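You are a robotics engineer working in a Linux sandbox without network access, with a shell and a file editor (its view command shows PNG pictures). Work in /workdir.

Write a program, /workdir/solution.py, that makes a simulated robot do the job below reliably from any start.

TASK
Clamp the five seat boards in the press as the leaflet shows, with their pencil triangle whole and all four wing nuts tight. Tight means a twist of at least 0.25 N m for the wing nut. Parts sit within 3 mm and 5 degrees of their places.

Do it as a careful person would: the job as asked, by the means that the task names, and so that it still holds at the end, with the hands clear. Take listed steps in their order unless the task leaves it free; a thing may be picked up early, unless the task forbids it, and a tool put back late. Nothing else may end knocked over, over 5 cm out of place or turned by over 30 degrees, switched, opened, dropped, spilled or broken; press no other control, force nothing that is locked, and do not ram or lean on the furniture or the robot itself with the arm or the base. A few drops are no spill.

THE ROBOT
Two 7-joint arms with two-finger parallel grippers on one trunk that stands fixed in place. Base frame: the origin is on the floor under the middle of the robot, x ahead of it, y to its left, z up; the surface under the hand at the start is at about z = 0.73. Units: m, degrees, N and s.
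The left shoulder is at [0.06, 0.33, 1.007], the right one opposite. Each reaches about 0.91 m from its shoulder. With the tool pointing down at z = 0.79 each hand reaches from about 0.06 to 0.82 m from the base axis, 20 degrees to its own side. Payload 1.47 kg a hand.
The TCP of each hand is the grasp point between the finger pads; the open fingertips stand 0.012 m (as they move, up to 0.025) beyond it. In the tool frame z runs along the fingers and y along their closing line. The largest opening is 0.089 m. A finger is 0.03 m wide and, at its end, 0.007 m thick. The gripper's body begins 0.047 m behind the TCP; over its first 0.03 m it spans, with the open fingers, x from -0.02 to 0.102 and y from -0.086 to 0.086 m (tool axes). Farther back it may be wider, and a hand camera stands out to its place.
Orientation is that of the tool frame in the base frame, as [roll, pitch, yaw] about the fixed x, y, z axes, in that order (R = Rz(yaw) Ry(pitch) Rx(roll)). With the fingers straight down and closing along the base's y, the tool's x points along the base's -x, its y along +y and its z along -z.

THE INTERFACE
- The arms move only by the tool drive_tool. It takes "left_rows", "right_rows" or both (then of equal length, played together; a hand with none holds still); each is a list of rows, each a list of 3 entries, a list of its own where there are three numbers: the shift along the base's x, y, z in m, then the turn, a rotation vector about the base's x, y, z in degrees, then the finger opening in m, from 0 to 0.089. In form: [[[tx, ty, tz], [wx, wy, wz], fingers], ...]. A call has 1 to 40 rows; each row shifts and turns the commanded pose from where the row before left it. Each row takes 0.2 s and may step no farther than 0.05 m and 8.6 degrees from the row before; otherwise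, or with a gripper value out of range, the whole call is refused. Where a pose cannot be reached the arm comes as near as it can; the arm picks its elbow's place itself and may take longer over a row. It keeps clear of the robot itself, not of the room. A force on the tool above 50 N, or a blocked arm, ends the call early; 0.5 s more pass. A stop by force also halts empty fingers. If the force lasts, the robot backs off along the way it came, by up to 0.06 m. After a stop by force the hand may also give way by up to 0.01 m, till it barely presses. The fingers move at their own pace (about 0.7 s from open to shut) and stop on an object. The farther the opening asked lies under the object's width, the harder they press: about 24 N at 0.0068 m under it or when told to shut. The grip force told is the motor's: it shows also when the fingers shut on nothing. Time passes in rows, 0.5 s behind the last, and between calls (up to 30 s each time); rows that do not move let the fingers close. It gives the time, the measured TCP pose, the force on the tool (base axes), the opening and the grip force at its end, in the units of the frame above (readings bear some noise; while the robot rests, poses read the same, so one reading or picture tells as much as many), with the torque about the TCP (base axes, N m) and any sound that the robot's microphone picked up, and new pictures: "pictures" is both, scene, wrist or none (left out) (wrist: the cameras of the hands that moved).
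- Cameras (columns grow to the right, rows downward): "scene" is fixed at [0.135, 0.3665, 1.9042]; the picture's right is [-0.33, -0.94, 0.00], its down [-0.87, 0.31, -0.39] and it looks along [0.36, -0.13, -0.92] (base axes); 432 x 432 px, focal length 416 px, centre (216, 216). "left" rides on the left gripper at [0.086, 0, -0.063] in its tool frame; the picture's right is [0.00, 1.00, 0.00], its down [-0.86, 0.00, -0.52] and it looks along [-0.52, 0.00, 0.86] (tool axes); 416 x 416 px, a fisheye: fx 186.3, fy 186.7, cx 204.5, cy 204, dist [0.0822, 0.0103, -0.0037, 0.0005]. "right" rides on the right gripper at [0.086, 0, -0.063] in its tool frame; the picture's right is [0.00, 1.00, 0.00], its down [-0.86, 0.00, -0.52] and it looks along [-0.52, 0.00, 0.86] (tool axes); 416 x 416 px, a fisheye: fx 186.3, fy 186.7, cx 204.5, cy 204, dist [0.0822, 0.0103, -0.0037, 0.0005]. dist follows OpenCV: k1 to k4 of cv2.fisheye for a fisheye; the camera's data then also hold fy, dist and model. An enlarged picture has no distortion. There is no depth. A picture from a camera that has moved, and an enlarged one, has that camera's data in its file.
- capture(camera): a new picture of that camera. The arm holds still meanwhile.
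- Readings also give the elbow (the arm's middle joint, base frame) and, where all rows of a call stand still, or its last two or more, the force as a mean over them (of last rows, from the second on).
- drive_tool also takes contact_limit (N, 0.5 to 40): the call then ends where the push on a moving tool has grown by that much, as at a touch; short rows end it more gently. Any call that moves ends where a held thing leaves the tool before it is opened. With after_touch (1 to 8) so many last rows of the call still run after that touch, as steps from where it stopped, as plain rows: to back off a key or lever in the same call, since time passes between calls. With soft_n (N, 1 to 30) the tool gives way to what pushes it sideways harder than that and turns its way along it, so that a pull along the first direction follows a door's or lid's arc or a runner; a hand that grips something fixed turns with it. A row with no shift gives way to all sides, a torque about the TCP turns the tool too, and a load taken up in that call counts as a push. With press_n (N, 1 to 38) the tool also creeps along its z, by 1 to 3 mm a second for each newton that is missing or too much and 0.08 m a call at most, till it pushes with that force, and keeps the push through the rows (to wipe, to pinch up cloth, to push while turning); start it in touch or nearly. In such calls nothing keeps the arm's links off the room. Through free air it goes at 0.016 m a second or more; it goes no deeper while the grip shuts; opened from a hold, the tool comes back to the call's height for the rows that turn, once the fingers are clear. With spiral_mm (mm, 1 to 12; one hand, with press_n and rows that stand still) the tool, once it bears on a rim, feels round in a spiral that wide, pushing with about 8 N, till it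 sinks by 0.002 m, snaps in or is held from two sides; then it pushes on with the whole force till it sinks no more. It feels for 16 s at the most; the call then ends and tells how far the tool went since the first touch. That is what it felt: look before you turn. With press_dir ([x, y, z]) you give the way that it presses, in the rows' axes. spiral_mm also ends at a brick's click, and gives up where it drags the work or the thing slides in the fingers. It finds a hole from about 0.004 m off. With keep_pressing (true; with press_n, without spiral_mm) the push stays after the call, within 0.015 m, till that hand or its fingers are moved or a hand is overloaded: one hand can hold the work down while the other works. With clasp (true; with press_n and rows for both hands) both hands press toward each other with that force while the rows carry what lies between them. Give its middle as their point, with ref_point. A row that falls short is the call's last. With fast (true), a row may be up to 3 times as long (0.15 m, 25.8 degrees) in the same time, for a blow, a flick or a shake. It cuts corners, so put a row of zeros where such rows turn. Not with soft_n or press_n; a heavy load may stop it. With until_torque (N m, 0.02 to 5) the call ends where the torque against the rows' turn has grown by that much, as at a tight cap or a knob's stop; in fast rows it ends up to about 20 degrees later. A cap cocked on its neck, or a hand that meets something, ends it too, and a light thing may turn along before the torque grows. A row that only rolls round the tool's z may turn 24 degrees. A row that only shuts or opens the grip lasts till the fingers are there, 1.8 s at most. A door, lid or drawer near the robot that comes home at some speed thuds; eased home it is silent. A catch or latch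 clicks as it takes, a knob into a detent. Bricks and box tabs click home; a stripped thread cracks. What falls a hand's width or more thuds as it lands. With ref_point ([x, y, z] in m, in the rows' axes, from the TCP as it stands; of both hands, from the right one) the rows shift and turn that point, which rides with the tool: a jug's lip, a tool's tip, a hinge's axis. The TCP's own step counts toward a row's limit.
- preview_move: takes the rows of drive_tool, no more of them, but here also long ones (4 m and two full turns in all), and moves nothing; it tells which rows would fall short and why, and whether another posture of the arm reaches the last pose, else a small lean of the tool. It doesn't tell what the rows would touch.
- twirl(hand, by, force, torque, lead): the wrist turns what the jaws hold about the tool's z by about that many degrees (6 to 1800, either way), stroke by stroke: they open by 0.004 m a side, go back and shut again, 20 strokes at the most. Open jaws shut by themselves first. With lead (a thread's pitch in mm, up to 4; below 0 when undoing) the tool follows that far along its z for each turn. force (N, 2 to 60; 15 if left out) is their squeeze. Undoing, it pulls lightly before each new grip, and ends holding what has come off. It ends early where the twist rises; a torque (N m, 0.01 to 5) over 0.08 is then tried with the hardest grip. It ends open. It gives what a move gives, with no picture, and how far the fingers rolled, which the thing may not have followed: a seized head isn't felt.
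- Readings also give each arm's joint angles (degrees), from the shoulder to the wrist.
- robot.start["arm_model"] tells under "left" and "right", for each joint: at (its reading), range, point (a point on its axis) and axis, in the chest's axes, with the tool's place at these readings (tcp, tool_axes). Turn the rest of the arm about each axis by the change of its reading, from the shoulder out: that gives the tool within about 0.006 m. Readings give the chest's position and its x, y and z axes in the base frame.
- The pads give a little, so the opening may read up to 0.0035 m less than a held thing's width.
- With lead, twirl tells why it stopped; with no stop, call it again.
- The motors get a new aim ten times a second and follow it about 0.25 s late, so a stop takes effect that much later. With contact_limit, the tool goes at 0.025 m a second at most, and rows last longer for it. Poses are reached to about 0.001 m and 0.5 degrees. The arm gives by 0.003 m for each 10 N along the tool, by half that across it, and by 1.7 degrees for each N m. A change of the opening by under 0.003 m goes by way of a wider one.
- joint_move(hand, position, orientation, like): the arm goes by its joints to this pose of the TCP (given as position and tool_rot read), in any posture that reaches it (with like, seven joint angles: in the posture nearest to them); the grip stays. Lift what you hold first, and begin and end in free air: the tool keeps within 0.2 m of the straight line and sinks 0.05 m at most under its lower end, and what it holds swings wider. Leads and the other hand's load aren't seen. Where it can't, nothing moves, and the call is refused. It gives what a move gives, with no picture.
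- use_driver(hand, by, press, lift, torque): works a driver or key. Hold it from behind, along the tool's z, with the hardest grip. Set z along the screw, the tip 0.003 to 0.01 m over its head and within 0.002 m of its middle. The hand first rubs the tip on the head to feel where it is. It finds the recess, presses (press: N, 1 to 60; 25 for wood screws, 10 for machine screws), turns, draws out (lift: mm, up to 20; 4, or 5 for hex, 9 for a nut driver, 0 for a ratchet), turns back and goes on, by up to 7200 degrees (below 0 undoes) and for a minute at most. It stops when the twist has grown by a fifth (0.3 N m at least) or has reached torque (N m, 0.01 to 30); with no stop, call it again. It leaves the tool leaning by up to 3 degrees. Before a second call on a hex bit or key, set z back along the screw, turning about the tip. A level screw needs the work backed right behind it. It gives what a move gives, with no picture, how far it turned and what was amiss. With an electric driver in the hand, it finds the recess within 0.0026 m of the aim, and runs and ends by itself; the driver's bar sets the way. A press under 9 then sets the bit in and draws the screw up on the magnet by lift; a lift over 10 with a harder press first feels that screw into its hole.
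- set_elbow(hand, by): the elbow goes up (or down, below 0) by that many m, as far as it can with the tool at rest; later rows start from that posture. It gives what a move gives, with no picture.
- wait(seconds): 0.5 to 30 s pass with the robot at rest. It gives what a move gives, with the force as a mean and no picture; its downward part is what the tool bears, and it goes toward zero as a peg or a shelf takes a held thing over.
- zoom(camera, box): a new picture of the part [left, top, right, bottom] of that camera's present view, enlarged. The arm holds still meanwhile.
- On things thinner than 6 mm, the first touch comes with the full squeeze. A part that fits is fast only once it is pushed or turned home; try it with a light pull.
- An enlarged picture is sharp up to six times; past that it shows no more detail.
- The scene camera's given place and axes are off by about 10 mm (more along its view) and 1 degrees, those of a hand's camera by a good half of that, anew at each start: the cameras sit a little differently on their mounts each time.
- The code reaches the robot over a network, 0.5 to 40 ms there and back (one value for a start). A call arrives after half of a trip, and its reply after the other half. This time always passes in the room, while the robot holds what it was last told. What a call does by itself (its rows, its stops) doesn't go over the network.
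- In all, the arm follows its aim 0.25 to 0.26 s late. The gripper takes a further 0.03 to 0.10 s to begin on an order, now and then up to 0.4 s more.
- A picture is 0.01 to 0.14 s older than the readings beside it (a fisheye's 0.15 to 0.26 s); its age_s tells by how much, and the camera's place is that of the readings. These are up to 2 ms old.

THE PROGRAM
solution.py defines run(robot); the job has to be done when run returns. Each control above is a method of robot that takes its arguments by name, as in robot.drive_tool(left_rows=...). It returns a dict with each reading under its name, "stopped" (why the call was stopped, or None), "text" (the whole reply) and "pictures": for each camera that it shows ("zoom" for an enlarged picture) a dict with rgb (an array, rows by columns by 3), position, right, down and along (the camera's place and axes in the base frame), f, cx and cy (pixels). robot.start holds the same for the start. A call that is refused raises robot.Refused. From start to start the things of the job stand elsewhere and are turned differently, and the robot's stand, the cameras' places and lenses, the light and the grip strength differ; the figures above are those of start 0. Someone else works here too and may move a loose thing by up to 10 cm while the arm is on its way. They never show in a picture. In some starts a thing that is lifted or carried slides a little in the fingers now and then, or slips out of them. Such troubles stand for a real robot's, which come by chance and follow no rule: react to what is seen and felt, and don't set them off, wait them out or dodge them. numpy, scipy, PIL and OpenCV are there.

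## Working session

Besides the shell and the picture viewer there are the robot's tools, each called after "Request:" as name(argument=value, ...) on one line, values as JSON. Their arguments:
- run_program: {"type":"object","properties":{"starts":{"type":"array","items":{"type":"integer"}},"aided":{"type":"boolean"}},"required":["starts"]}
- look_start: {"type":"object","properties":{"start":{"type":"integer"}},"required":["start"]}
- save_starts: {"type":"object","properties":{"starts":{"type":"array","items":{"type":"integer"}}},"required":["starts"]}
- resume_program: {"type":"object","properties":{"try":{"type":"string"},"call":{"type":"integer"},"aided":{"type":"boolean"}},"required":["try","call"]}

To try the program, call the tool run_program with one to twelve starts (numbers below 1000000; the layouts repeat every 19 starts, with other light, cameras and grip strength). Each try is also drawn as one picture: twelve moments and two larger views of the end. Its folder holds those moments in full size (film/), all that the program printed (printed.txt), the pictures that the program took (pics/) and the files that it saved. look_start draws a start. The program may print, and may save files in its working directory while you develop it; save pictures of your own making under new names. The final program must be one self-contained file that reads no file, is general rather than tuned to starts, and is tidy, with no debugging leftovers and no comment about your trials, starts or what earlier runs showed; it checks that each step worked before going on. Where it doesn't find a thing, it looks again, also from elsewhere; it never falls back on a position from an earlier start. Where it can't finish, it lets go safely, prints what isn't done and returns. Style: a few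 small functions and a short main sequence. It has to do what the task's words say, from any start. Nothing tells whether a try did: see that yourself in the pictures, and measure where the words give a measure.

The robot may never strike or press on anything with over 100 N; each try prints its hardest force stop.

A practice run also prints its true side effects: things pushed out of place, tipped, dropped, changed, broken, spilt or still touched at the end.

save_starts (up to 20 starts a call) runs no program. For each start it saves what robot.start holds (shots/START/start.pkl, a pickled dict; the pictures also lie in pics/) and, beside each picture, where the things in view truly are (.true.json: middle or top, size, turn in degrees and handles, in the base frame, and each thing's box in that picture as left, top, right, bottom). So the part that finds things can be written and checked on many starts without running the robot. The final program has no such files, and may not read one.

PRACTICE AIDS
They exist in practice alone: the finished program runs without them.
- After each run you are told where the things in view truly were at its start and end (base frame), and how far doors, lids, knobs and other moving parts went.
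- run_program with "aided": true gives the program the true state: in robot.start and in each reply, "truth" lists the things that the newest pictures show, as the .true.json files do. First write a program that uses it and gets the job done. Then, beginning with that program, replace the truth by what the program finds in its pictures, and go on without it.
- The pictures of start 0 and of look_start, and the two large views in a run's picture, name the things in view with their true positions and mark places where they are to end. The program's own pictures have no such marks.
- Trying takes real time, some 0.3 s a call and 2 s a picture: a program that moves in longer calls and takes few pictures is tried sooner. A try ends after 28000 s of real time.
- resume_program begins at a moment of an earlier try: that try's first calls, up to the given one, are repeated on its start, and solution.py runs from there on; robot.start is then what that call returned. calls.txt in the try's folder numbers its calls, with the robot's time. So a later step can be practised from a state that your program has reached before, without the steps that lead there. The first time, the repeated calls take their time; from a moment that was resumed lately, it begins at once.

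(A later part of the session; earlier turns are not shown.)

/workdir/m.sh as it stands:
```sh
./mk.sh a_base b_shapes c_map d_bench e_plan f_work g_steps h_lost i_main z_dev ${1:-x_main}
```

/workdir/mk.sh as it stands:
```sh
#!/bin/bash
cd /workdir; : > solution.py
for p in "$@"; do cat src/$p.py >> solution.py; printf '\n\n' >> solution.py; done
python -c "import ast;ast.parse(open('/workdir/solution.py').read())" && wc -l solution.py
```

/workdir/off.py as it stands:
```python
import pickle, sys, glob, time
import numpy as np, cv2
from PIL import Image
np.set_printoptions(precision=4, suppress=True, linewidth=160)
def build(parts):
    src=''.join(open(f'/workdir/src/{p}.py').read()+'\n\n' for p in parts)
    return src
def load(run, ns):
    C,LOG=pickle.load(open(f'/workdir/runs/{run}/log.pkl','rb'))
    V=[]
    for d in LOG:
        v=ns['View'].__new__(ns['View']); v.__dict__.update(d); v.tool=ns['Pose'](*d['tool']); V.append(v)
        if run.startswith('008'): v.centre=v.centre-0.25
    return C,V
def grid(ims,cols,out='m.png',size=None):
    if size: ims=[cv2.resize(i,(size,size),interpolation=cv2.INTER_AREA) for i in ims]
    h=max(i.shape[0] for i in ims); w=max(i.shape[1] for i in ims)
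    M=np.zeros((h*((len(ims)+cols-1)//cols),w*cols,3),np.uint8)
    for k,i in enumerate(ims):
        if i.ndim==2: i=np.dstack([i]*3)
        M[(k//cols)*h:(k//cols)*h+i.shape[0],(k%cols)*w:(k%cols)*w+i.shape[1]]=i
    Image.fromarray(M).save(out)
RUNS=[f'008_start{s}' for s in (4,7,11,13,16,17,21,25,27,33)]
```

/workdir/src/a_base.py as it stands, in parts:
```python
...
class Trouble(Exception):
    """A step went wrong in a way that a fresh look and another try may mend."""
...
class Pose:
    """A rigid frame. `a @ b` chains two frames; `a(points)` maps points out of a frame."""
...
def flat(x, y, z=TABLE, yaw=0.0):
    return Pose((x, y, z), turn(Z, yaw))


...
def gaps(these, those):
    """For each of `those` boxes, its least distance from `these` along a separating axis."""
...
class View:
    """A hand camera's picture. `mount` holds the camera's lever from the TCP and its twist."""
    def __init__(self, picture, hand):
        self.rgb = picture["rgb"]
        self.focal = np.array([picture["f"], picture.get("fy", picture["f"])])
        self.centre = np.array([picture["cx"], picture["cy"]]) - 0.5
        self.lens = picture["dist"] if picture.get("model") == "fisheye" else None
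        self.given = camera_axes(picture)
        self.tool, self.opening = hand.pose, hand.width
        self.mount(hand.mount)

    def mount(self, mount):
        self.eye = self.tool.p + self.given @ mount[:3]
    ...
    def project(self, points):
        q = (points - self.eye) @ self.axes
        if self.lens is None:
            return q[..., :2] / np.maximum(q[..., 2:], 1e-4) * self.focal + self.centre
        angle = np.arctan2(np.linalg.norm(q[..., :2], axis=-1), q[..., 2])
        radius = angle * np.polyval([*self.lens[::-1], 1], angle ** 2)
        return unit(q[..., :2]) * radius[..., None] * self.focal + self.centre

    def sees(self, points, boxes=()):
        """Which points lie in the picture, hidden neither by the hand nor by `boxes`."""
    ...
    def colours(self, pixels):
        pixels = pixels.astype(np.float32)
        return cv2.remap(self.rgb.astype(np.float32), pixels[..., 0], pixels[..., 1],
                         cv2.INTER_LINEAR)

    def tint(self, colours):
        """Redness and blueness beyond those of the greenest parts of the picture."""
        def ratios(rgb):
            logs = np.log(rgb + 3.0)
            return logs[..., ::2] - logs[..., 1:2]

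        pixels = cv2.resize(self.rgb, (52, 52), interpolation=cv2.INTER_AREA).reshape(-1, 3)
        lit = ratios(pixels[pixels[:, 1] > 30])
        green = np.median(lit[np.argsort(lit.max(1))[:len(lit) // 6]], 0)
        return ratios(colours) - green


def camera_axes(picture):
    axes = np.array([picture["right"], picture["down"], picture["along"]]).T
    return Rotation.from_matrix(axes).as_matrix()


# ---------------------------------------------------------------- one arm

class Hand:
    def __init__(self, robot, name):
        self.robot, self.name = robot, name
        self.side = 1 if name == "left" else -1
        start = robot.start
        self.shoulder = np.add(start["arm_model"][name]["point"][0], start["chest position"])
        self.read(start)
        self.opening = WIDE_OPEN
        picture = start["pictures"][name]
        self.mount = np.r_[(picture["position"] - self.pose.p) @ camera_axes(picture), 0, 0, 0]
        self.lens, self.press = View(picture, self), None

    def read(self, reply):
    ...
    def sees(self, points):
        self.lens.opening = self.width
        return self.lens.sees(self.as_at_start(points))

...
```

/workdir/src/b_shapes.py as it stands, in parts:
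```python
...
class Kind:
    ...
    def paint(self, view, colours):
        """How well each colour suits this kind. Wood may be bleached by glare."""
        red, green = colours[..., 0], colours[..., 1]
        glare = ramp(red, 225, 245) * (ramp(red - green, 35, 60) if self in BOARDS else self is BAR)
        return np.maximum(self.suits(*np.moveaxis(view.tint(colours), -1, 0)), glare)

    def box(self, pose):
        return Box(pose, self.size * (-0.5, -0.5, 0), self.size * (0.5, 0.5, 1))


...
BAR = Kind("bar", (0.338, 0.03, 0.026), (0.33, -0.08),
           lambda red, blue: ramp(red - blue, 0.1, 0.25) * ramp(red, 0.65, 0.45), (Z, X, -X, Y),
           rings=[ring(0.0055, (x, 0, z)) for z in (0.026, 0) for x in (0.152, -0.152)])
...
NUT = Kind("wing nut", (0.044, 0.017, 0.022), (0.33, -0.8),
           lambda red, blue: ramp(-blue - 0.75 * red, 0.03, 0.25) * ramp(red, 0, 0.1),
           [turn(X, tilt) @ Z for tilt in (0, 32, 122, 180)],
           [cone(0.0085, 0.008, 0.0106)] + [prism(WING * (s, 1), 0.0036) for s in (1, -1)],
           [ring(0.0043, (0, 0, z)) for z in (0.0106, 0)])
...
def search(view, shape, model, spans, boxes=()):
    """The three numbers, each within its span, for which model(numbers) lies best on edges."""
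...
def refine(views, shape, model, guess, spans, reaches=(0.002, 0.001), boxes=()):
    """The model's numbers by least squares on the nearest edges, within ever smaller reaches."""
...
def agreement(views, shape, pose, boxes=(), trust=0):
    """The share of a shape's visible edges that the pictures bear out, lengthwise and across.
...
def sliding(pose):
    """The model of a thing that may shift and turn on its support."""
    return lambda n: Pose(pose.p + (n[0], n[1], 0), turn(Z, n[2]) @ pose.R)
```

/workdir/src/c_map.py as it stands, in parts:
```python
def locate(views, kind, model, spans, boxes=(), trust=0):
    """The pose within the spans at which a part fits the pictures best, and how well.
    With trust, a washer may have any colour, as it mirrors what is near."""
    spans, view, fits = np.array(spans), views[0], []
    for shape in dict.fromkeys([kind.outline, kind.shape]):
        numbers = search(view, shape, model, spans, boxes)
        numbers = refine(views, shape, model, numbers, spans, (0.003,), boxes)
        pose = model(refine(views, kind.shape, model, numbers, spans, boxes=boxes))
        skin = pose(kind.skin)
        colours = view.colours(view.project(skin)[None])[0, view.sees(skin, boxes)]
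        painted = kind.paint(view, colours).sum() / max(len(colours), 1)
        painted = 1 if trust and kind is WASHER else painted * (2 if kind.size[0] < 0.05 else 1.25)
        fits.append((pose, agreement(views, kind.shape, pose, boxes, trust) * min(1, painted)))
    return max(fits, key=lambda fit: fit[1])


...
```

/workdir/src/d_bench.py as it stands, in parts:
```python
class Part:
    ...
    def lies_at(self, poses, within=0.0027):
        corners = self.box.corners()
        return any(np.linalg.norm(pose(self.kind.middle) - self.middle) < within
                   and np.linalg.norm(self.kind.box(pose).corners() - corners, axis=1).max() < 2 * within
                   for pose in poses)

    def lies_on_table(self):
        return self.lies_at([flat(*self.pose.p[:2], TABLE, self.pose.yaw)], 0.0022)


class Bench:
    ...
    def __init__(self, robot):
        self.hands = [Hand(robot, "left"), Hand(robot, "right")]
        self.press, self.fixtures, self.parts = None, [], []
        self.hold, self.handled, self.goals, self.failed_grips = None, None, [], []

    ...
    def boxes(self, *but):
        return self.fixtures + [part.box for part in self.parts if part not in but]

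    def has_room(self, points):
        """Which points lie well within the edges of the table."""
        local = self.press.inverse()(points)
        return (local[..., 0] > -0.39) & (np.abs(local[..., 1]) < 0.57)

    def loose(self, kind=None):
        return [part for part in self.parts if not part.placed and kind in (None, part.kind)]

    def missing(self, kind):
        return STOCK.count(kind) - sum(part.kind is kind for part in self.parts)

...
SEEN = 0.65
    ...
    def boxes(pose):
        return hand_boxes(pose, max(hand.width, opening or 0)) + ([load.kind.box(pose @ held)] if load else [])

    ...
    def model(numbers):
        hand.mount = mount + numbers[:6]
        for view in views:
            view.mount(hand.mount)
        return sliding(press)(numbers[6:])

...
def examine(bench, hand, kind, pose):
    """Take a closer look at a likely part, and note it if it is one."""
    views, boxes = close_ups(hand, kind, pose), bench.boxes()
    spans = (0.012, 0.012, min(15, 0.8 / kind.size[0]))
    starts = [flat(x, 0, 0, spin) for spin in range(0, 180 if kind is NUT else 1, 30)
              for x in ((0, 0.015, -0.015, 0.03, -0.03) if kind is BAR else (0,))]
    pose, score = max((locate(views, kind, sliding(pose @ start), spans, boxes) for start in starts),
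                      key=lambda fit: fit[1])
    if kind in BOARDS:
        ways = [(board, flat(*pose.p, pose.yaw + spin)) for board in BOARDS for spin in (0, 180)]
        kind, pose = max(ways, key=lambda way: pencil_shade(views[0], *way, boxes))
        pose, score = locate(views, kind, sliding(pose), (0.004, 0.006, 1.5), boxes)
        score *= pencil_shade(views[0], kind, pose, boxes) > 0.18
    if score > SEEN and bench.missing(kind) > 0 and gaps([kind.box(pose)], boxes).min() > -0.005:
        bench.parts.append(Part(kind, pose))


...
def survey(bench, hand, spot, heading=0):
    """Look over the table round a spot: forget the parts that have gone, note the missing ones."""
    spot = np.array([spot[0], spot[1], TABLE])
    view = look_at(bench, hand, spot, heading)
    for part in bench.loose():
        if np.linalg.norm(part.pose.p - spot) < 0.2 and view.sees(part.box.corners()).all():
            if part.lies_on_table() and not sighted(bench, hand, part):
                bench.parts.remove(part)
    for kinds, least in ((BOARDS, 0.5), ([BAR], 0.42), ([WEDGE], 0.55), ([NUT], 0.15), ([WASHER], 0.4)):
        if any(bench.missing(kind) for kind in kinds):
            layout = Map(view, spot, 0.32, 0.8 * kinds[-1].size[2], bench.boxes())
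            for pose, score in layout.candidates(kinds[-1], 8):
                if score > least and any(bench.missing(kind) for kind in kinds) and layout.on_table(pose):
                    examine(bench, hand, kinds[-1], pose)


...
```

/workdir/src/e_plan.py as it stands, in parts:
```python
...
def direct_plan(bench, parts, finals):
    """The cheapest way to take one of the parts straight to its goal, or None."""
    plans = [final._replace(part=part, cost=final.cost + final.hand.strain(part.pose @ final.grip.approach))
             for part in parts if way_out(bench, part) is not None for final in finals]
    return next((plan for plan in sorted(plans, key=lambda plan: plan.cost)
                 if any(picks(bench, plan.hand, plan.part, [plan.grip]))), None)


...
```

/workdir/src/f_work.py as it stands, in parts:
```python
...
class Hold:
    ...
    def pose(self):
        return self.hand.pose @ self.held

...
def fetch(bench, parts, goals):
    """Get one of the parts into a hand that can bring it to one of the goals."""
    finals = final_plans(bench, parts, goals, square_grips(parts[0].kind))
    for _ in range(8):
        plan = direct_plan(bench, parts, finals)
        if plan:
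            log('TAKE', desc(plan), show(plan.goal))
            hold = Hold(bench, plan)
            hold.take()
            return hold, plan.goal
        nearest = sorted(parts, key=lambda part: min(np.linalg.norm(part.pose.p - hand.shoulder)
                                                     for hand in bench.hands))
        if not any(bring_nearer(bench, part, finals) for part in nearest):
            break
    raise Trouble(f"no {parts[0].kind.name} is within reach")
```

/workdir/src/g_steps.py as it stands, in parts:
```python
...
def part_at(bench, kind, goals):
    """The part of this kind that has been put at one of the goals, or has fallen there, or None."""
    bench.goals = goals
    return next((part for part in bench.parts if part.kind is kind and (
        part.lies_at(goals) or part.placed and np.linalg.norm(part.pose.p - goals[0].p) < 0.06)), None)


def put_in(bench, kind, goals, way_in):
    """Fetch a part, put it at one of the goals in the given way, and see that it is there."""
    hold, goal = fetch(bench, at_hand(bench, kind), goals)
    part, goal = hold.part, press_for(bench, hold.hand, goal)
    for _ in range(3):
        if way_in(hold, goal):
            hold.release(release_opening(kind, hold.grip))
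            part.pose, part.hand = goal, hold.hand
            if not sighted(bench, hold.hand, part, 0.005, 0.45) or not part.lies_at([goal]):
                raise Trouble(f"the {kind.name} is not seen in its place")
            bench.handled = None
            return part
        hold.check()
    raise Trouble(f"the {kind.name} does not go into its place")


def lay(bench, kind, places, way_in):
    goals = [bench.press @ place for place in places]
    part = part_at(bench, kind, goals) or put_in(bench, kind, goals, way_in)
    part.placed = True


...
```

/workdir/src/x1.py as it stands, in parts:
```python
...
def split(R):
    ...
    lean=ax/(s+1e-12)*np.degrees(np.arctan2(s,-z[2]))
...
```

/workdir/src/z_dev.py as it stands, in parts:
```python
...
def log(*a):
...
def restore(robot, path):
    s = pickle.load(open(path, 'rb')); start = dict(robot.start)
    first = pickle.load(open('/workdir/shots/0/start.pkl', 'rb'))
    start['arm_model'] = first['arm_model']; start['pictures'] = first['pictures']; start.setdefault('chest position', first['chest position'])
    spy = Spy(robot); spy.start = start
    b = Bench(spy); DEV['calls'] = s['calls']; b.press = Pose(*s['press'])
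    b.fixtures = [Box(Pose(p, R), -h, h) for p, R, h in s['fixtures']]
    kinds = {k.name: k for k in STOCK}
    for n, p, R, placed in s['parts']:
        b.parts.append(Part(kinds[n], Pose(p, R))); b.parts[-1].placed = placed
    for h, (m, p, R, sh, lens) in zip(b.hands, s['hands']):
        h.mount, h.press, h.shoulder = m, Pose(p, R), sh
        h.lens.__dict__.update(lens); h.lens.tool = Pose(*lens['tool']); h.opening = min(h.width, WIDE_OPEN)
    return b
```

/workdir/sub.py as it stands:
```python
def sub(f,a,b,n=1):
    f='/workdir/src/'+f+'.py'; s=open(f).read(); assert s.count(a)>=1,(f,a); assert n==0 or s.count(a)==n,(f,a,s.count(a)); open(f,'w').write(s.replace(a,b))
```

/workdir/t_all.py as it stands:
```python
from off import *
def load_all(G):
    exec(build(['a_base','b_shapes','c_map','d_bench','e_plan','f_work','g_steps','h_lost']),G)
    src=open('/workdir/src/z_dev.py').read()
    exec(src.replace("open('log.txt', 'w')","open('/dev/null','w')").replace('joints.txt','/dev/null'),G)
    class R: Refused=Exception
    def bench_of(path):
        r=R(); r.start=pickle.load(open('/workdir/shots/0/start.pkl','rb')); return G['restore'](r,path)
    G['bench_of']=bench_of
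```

```bash
cd /workdir && python - <<'E'
from sub import sub
sub('a_base','''        self.mount(hand.mount)

    def mount''','''        self.green = np.clip(greenest(self.rgb), hand.green - 0.05, hand.green + 0.05)
        self.mount(hand.mount)

    def mount''')
s=open('src/a_base.py').read()
a=s.index('    def tint(self'); b=s.index('def camera_axes')
s=s[:a]+'''    def tint(self, colours):
        """Redness and blueness beyond those of the table."""
        return against_green(colours) - self.green


def against_green(colours):
    logs = np.log(colours + 3.0)
    return logs[..., ::2] - logs[..., 1:2]


def greenest(rgb):
    """The redness and blueness of a picture's greenest parts, which are those of the table."""
    pixels = cv2.resize(rgb, (52, 52), interpolation=cv2.INTER_AREA).reshape(-1, 3)
    lit = against_green(pixels[pixels[:, 1] >= min(30, np.median(pixels[:, 1]))])
    return np.median(lit[np.argsort(lit.max(1))[:len(lit) // 6]], 0)


'''+s[b:]
s=s.replace('''        self.lens, self.press = View(picture, self), None''','''        self.green = greenest(picture["rgb"])
        self.lens, self.press = View(picture, self), None''')
open('src/a_base.py','w').write(s)
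sub('z_dev',"h.lens.tool = Pose(*lens['tool']);","h.lens.tool = Pose(*lens['tool']); h.green = greenest(h.lens.rgb); h.lens.green = h.green;")
E
cat >> t_all.py <<'E'
    import json,glob,cv2,re
    def view_of(run,call,b):
        f=[f for f in glob.glob(f'/workdir/runs/{run}/pics/{call:03d}_*.png')][0]
        pic=json.load(open(f[:-4]+'.json')); pic['rgb']=cv2.imread(f)[...,::-1].copy()
        rows=[l for l in open(f'/workdir/runs/{run}/joints.txt') if int(l.split()[0])<=call]
        m=re.match(r'(\d+) (\w+) (\[.*?\]) (\[.*?\]) (\[.*?\]) (\S+)',rows[-1]); h=b.hands[m[2]=='right']
        h.pose=G['Pose'](eval(m[3]),G['Rotation'].from_euler('xyz',eval(m[4]),degrees=True).as_matrix()); h.width=float(m[6])
        return G['View'](pic,h)
    G['view_of']=view_of
E
ls runs/027_start210/pics | grep "^33[2-4]"; cat runs/027_start210/pics/334_*.json | head -c 700; cat > t_x.py <<'E'
from t_all import *
load_all(globals())
b=bench_of('runs/027_start210/state/t334.pkl')
V=[view_of('027_start210',c,b) for c in (333,334)]
part=b.handled or [p for p in b.parts if p.kind is BAR and not p.placed][0]
goal=flat(0.5704,0.1465,0.772,90.1); model=sliding(goal); spans=np.array([.005,.005,.89]); boxes=b.boxes(part)
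for shape in (BAR.outline,BAR.shape):
    n=search(V[0],shape,model,spans,boxes); print(n)
    n=refine(V,shape,model,n,spans,(0.003,),boxes); print(n)
    n=refine(V,BAR.shape,model,n,spans,boxes=boxes); print(n,agreement(V,BAR.shape,model(n),boxes,3))
n=refine(V,BAR.shape,model,np.zeros(3),spans,boxes=boxes); print(n,agreement(V,BAR.shape,model(n),boxes,3))
skin=model(n)(BAR.skin); v=V[0]; c=v.colours(v.project(skin)[None])[0,v.sees(skin,boxes)]; print(len(c),BAR.paint(v,c).mean(), v.tint(c).mean(0))
E
python t_x.py
```

```text
333_left.json
333_left.png
334_zoom.json
334_zoom.png
{"position": [0.7171, -0.0722, 0.8546], "right": [0.0781, -0.9969, 0.0015], "down": [-0.9621, -0.075, 0.262], "along": [-0.2611, -0.0218, -0.965], "f": 300.9, "cx": 231.8, "cy": 508.4, "age_s": 0.201}[-0.005  0.005  0.89 ]
[-0.0081 -0.0001  0.0539]
[-0.008   0.0024  0.9603] 0.6172133998483676
[-0.0025  0.005  -0.89  ]
[0.0008 0.005  0.5281]
[0.0023 0.0048 1.3225] 0.8043996665398437
[-0.0007 -0.0032 -0.0248] 0.7817359599705717
24 0.2587637746766764 [ 0.5432 -0.0949]
```

```bash
cd /workdir && sed -n 328,337p runs/027_start210/calls.txt; ls runs/027_start210/pics | grep png | sed -n '140,160p' | tr '\n' ' '; python - <<'E'
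import json,glob
for f in sorted(glob.glob('/workdir/runs/027_start210/pics/*.json')):
    j=json.load(open(f))
    if abs(j['position'][0]-0.57)<0.02 and j['position'][2]<0.93 and j['position'][1]>0.15: print(f[-16:],j['position'])
E
```

```text
328 477.9 s drive_tool
329 482.8 s drive_tool
330 486.2 s drive_tool
331 487.4 s drive_tool
332 488.4 s drive_tool
333 488.5 s capture
334 488.5 s zoom
335 489.7 s drive_tool
336 490.9 s drive_tool
337 491.8 s drive_tool
183_left.png 184_zoom.png 185_zoom.png 190_left.png 191_zoom.png 197_left.png 198_zoom.png 199_zoom.png 206_left.png 207_zoom.png 208_zoom.png 211_left.png 212_zoom.png 213_zoom.png 216_left.png 217_zoom.png 218_zoom.png 223_left.png 224_zoom.png 230_left.png 231_zoom.png cs/276_left.json [0.576, 0.5992, 0.8762]
cs/277_zoom.json [0.576, 0.5991, 0.8763]
cs/278_zoom.json [0.576, 0.5991, 0.8763]
cs/281_left.json [0.5778, 0.5988, 0.8283]
cs/282_zoom.json [0.5778, 0.5988, 0.8283]
cs/283_zoom.json [0.5778, 0.5988, 0.8284]
```

```bash
cd /workdir && grep "^332 " runs/027_start210/joints.txt; ls runs/027_start210/pics | grep png | tail -5;  ls runs/027_start210/pics | grep -c png; grep -c "capture\|zoom" runs/027_start210/calls.txt; python - <<'E'
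import json,glob
for f in sorted(glob.glob('/workdir/runs/027_start210/pics/*.json')):
    j=json.load(open(f))
    if abs(j['position'][0]-0.57)<0.03 and j['position'][2]<0.96 and 0.1<j['position'][1]<0.35: print(f[-16:],j['position'])
E
```

```text
332 right [0.57, 0.1779, 0.8467] [179.9, -16.9, 90.3] [22.0, 54.0, 32.3, 67.5, -16.1, 52.7, -41.8] 0.0357
984_zoom.png
988_zoom.png
993_zoom.png
995_zoom.png
998_zoom.png
390
387
s/373_right.json [0.5703, 0.2416, 0.9328]
cs/374_zoom.json [0.5702, 0.2416, 0.9327]
```

```bash
cd /workdir && python - <<'E'
s=open('t_all.py').read()
s=s.replace("""        f=[f for f in glob.glob(f'/workdir/runs/{run}/pics/{call:03d}_*.png')][0]
""","""        C=[int(l.split()[0]) for l in open(f'/workdir/runs/{run}/calls.txt') if l.split()[-1] in ('capture','zoom')]
        f=sorted(glob.glob(f'/workdir/runs/{run}/pics/*.png'),key=lambda f:int(f.split('/')[-1].split('_')[0]))[3+C.index(call)]
""")
open('t_all.py','w').write(s)
E
python t_x.py
```

```text
[-0.005  -0.005   0.5933]
[-0.0034 -0.0002 -0.1003]
[-0.0011  0.0361  0.1334] 0.3285930947644979
[-0.0007 -0.005   0.    ]
[-0.001  -0.0005  0.1036]
[-0.001  -0.0017  0.1287] 0.9428090415820634
[-0.0011 -0.0008  0.1526] 1.0
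140 1.0 [ 0.3761 -0.1036]
```

```bash
cd /workdir && cat > t_ex.py <<'E'
import glob,re,pickle,collections,numpy as np
W=pickle.load(open('worlds.pkl','rb')); N={'wedge block':'wedge','clamping bar':'bar','thick washer':'washer','wing nut':'wing nut','seat board':'board'}
D=collections.defaultdict(list)
for f in sorted(glob.glob('runs/02[0-9]_*/log.txt')+glob.glob('runs/03*/log.txt')):
    s=int(f.split('start')[1].split('/')[0]); T=W[s%19]['things']
    for l in open(f):
        if 'STEP' in l: break
        q=re.search(r'examine (board|wedge|bar|washer|wing nut)( \d)? (\S+) \[(\S+), (\S+),',l)
        if q:
            p=np.array([float(q[4]),float(q[5])])/1000
            true=any(N.get(t['name'])==q[1] and np.linalg.norm(p-t['centre'][:2])<0.008 for t in T)
            D[q[1],true].append((float(q[3]),s,p.round(2).tolist()))
for k in sorted(D):
    v=sorted(D[k]); v=v[:9] if k[1] else v[::-1][:5]
    print(k,len(D[k]),' '.join(f'{a}:{b}'+('' if k[1] else str(c)) for a,b,c in v))
E
python t_ex.py; grep -B3 -A6 "does not lie as\|falls short" runs/027*/log.txt | cut -c6-210
```

```text
('bar', False) 75 0.88:34[0.69, -0.09] 0.85:101[0.69, -0.11] 0.79:1001[0.65, -0.09] 0.79:1001[0.58, -0.15] 0.78:20[0.66, -0.08]
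('bar', True) 70 0.37:1005 0.9:201 0.91:1000 0.92:104 0.93:34 0.93:1005 0.94:102 0.94:207 0.94:207
('board', False) 13 0.89:104[0.46, 0.34] 0.88:102[0.46, 0.34] 0.62:1001[0.49, 0.36] 0.49:34[0.48, 0.45] 0.48:203[0.48, 0.36]
('board', True) 192 0.42:1005 0.7:100 0.73:103 0.75:100 0.77:101 0.78:34 0.79:34 0.81:8 0.82:46
('washer', False) 61 0.54:202[0.11, 0.33] 0.54:202[0.1, 0.3] 0.45:34[0.49, -0.15] 0.44:34[0.74, -0.13] 0.43:8[0.24, 0.24]
('washer', True) 168 0.43:34 0.44:34 0.45:34 0.46:1000 0.5:34 0.51:34 0.54:202 0.59:1001 0.61:202
('wedge', False) 11 0.85:19[0.54, 0.06] 0.79:19[0.54, 0.06] 0.66:100[0.56, 0.31] 0.6:6[0.54, 0.06] 0.57:208[0.54, 0.2]
('wedge', True) 38 0.48:202 0.61:1000 0.8:101 0.9:207 0.92:211 0.94:34 0.95:210 0.95:1003 0.96:201
('wing nut', False) 109 0.99:1000[0.73, 0.38] 0.84:1000[0.72, -0.34] 0.82:1000[0.45, -0.14] 0.73:1005[0.46, -0.22] 0.68:1000[0.72, 0.52]
('wing nut', True) 172 0.24:205 0.24:207 0.3:103 0.44:34 0.51:46 0.52:34 0.52:46 0.54:103 0.58:46
027_start206/log.txt-[308 422s]    NOTE right hand out of reach, approached as far as the arm can: row 1 (row 1: joint 5, 6 at its end (1 is at the shoulder); short by 0.016 m and 0.0 degrees)
027_start206/log.txt-[309 423s]    NOTE right hand out of reach, approached as far as the arm can: row 1 (row 1: joint 5, 6 at its end (1 is at the shoulder); short by 0.016 m and 0.0 degrees)
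027_start206/log.txt-[310 424s]    NOTE right hand out of reach, approached as far as the arm can: row 1 (row 1: joint 5, 6 at its end (1 is at the shoulder); short by 0.02 m and 0.0 degrees)
027_start206/log.txt:[310 424s] TROUBLE the right hand falls short of its goal @ assemble lay put_in fetch <genexpr> bring_nearer relay set_down bring settle
027_start206/log.txt-[311 425s]    NOTE right hand out of reach, approached as far as the arm can: row 2 (row 2: joint 5, 6 at its end (1 is at the shoulder); short by 0.013 m and 1.0 degrees)
027_start206/log.txt-[312 427s]    stop: stopped in row 8 (right hand): touch; the 
027_start206/log.txt-[312 427s]    NOTE right hand out of reach, approached as far as the arm can: row 7 (row 7: joint 6 at its end (1 is at the shoulder); short by 0.005 m and 0.0 degrees)
027_start206/log.txt-[316 434s] UNWIND right [  82.3  -37.1  -77.1  108.4  143.9  -83.  -166.6] [362.2, -483.1, 1020.4]
027_start206/log.txt-[317 439s]    -> [-26.9 -27.7   0.1 134.3   0.2  73.6 -26.7] [359.8, -480.5, 1020.2]
027_start206/log.txt-[323 453s] HUNT wedge [453.7, -37.0, 750.0] 0.72 1.0 [457.3, -41.0, 735.5] yaw 119.7 tilt 6.6 None

027_start208/log.txt-[152 184s]    touch [-0.7, -0.5, -4.9] [-0.2 -0.1 -0.2]
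027_start208/log.txt-[153 187s]    dragged [-46.0, -8.2, -20.4] [3.1 0.5 6.5]
027_start208/log.txt-[156 188s] sighted False board 2 0.00 [824.6, 446.5, 730.0] yaw 60.6 tilt 0.0
027_start208/log.txt:[156 188s] TROUBLE the board 2 does not lie as it was left @ assemble lay_board put_in fetch <genexpr> bring_nearer drag leave
027_start208/log.txt-[165 205s] HUNT board 2 [823.9, 451.3, 750.0] 0.77 0.97 [813.7, 503.2, 731.9] yaw -119.2 tilt 3.9 None
027_start208/log.txt-[168 215s] sighted True board 2 1.00 [814.8, 502.5, 730.0] yaw 60.8 tilt 0.0
027_start208/log.txt-[168 215s] survey left [0.8239 0.4513 0.74  ] 0 16
027_start208/log.txt-[170 218s] sighted True board 1 0.90 [644.6, 148.5, 752.0] yaw 0.3 tilt 0.0
027_start208/log.txt-[170 218s] STEP 1 board 2
027_start208/log.txt-[170 218s] TAKE board 2 left pitch 24 at [0.5, 0.0, 36.5] open 0.054 skew 0 from [814.8, 502.5, 730.0] yaw 60.8 tilt 0.0 [645.2, 81.7, 752.0] yaw 0.1 tilt 0.0
```

```bash
cd /workdir && grep -m12 "examine wing" runs/022_start1000/log.txt | cut -c1-100; python -c "
import pickle
W=pickle.load(open('worlds.pkl','rb')); print([(t['name'],[round(c,3) for c in t['centre'][:2]]) for t in W[12]['things'] if 'nut' in t['name']])"; grep -m3 -n "STEP\|TROUBLE" runs/022_start1000/log.txt | cut -c1-100
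```

```text
[65 82s] examine wing nut 0.24 [716.3, 381.8, 730.0] yaw 120.8 tilt 0.0
[66 82s] examine wing nut 0.07 [645.6, 523.0, 730.0] yaw 119.3 tilt 0.0
[67 82s] examine wing nut 0.11 [645.7, 552.4, 730.0] yaw 121.0 tilt 0.0
[68 82s] examine wing nut 0.01 [646.0, 495.9, 730.0] yaw 121.5 tilt 0.0
[69 82s] examine wing nut 0.01 [646.3, 455.4, 730.0] yaw -122.4 tilt 0.0
[70 82s] examine wing nut 0.02 [640.0, 412.0, 730.0] yaw 68.2 tilt 0.0
[77 92s] examine wing nut 0.78 [304.5, -1.4, 730.0] yaw 40.7 tilt 0.0
[78 92s] examine wing nut 0.82 [450.0, -61.6, 730.0] yaw 30.0 tilt 0.0
[79 92s] examine wing nut 0.78 [445.9, -152.8, 730.0] yaw -173.4 tilt 0.0
[87 99s] examine wing nut 0.82 [448.1, -142.4, 730.0] yaw -132.8 tilt 0.0
[104 116s] examine wing nut 0.65 [718.1, 538.7, 730.0] yaw 118.3 tilt 0.0
[105 116s] examine wing nut 0.46 [724.0, 402.5, 730.0] yaw -176.4 tilt 0.0
[('wing nut', [0.306, -0.001]), ('wing nut', [0.728, -0.343]), ('wing nut', [0.447, -0.153]), ('wing nut', [0.451, -0.062])]
101:[166 160s] STEP 0 board 1
113:[196 205s] STEP 1 board 2
118:[205 218s] TROUBLE the left hand was stopped: stopped in row 15 (left hand): the held thing left
```

```bash
cd /workdir && python - <<'E'
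from sub import sub
sub('c_map','''    spans, view, fits = np.array(spans), views[0], []
    for shape in dict.fromkeys([kind.outline, kind.shape]):
        numbers = search(view, shape, model, spans, boxes)
        numbers = refine(views, shape, model, numbers, spans, (0.003,), boxes)
        pose''','''    spans, view, fits = np.array(spans), views[0], []
    guesses = [np.zeros(3)] if trust else []
    for shape in dict.fromkeys([kind.outline, kind.shape]):
        numbers = search(view, shape, model, spans, boxes)
        guesses.append(refine(views, shape, model, numbers, spans, (0.003,), boxes))
    for numbers in guesses:
        pose''')
sub('c_map','''    With trust, a washer may have any colour, as it mirrors what is near."""''','''    Trust is for a part that is expected there: a washer may then mirror any colour."""''')
sub('d_bench','''    def lies_on_table(self):''','''    def place(self, height):
        """Note that the part lies level in the press, at this height."""
        self.pose, self.placed = flat(*self.pose.p[:2], height, self.pose.yaw), True

    def lies_on_table(self):''')
sub('d_bench','''        self.press, self.fixtures, self.parts = None, [], []
''','''        self.press, self.fixtures, self.parts, self.gone = None, [], [], []
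''')
sub('d_bench','''    def missing(self, kind):''','''    def forget(self, part):
        self.parts.remove(part)
        self.gone.append(part)

    def missing(self, kind):''')
sub('d_bench','''                bench.parts.remove(part)
    for kinds''','''                bench.forget(part)
    for kinds''')
sub('h_lost','''        bench.parts.remove(part)
''','''        bench.forget(part)
''')
sub('d_bench','''    if score > SEEN and bench.missing(kind) > 0 and gaps([kind.box(pose)], boxes).min() > -0.005:
''','''    misled = any(gone.kind is kind and gaps([kind.box(pose)], [gone.box])[0] < 0 for gone in bench.gone)
    least = 0.8 if misled or not bench.has_room(pose.p) else SEEN
    if score > least and bench.missing(kind) > 0 and gaps([kind.box(pose)], boxes).min() > -0.005:
''')
sub('d_bench','''    """Take a closer look at a likely part, and note it if it is one."""''','''    """Take a closer look at a likely part, and note it if it is one. More is asked of it at the
    table's edge, and where a part has been looked for in vain."""''')
sub('h_lost','''        for part in bench.loose():
            part.placed = part.kind is not NUT and part.lies_at(bench.goals)
''','''        for part in bench.loose():
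            if part.kind is not NUT and part.lies_at(bench.goals):
                part.place(bench.goals[0].p[2])
''')
sub('g_steps','''    part = part_at(bench, kind, goals) or put_in(bench, kind, goals, way_in)
    part.placed = True''','''    part = part_at(bench, kind, goals) or put_in(bench, kind, goals, way_in)
    part.place(goals[0].p[2])''')
sub('g_steps','''        part.placed = True
        close_gap''','''        part.place(home.p[2])
        close_gap''')
sub('g_steps','not part.lies_at([goal]):','not part.lies_at([goal], 0.004):')
sub('f_work','''    for _ in range(8):
        plan = direct_plan(bench, parts, finals)''','''    if not finals:
        raise Trouble(f"there is no room to bring the {parts[0].kind.name} in")
    for _ in range(8):
        plan = direct_plan(bench, parts, finals)''')
E
grep -n "placed" src/[a-i]*.py | cut -c1-170
```

```text
src/d_bench.py:6:        self.placed, self.hand = False, None
src/d_bench.py:29:        self.pose, self.placed = flat(*self.pose.p[:2], height, self.pose.yaw), True
src/d_bench.py:66:        return [part for part in self.parts if not part.placed and kind in (None, part.kind)]
src/g_steps.py:12:        part.lies_at(goals) or part.placed and np.linalg.norm(part.pose.p - goals[0].p) < 0.06)), None)
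src/g_steps.py:84:    if not any(part.placed and part.kind is following for part in bench.parts):
src/g_steps.py:165:            nut.placed, nut.hand, bench.hold = True, hand, None
src/g_steps.py:220:    run_down(bench, nut if nut and nut.placed else start_nut(bench, goals, nut))
src/h_lost.py:179:    elif part.placed and np.linalg.norm((pose.p - part.pose.p)[:2]) < 0.004 and pose.R[2, 2] > 0.95:
src/h_lost.py:182:        part.pose, part.placed, part.certain = pose, False, True
src/h_lost.py:252:    placed = [part for part in bench.parts if part.placed]
src/h_lost.py:253:    if placed and all(part.kind in BOARDS for part in placed):
src/h_lost.py:254:        last = max(placed, key=lambda part: BOARDS.index(part.kind))
src/i_main.py:25:    placed = collections.Counter(part.kind for part in bench.parts if part.placed)
src/i_main.py:26:    left = [kind.name for kind in (collections.Counter(STOCK) - placed).elements()]
```

```bash
cd /workdir && ./m.sh
```

```text
2213 solution.py
```

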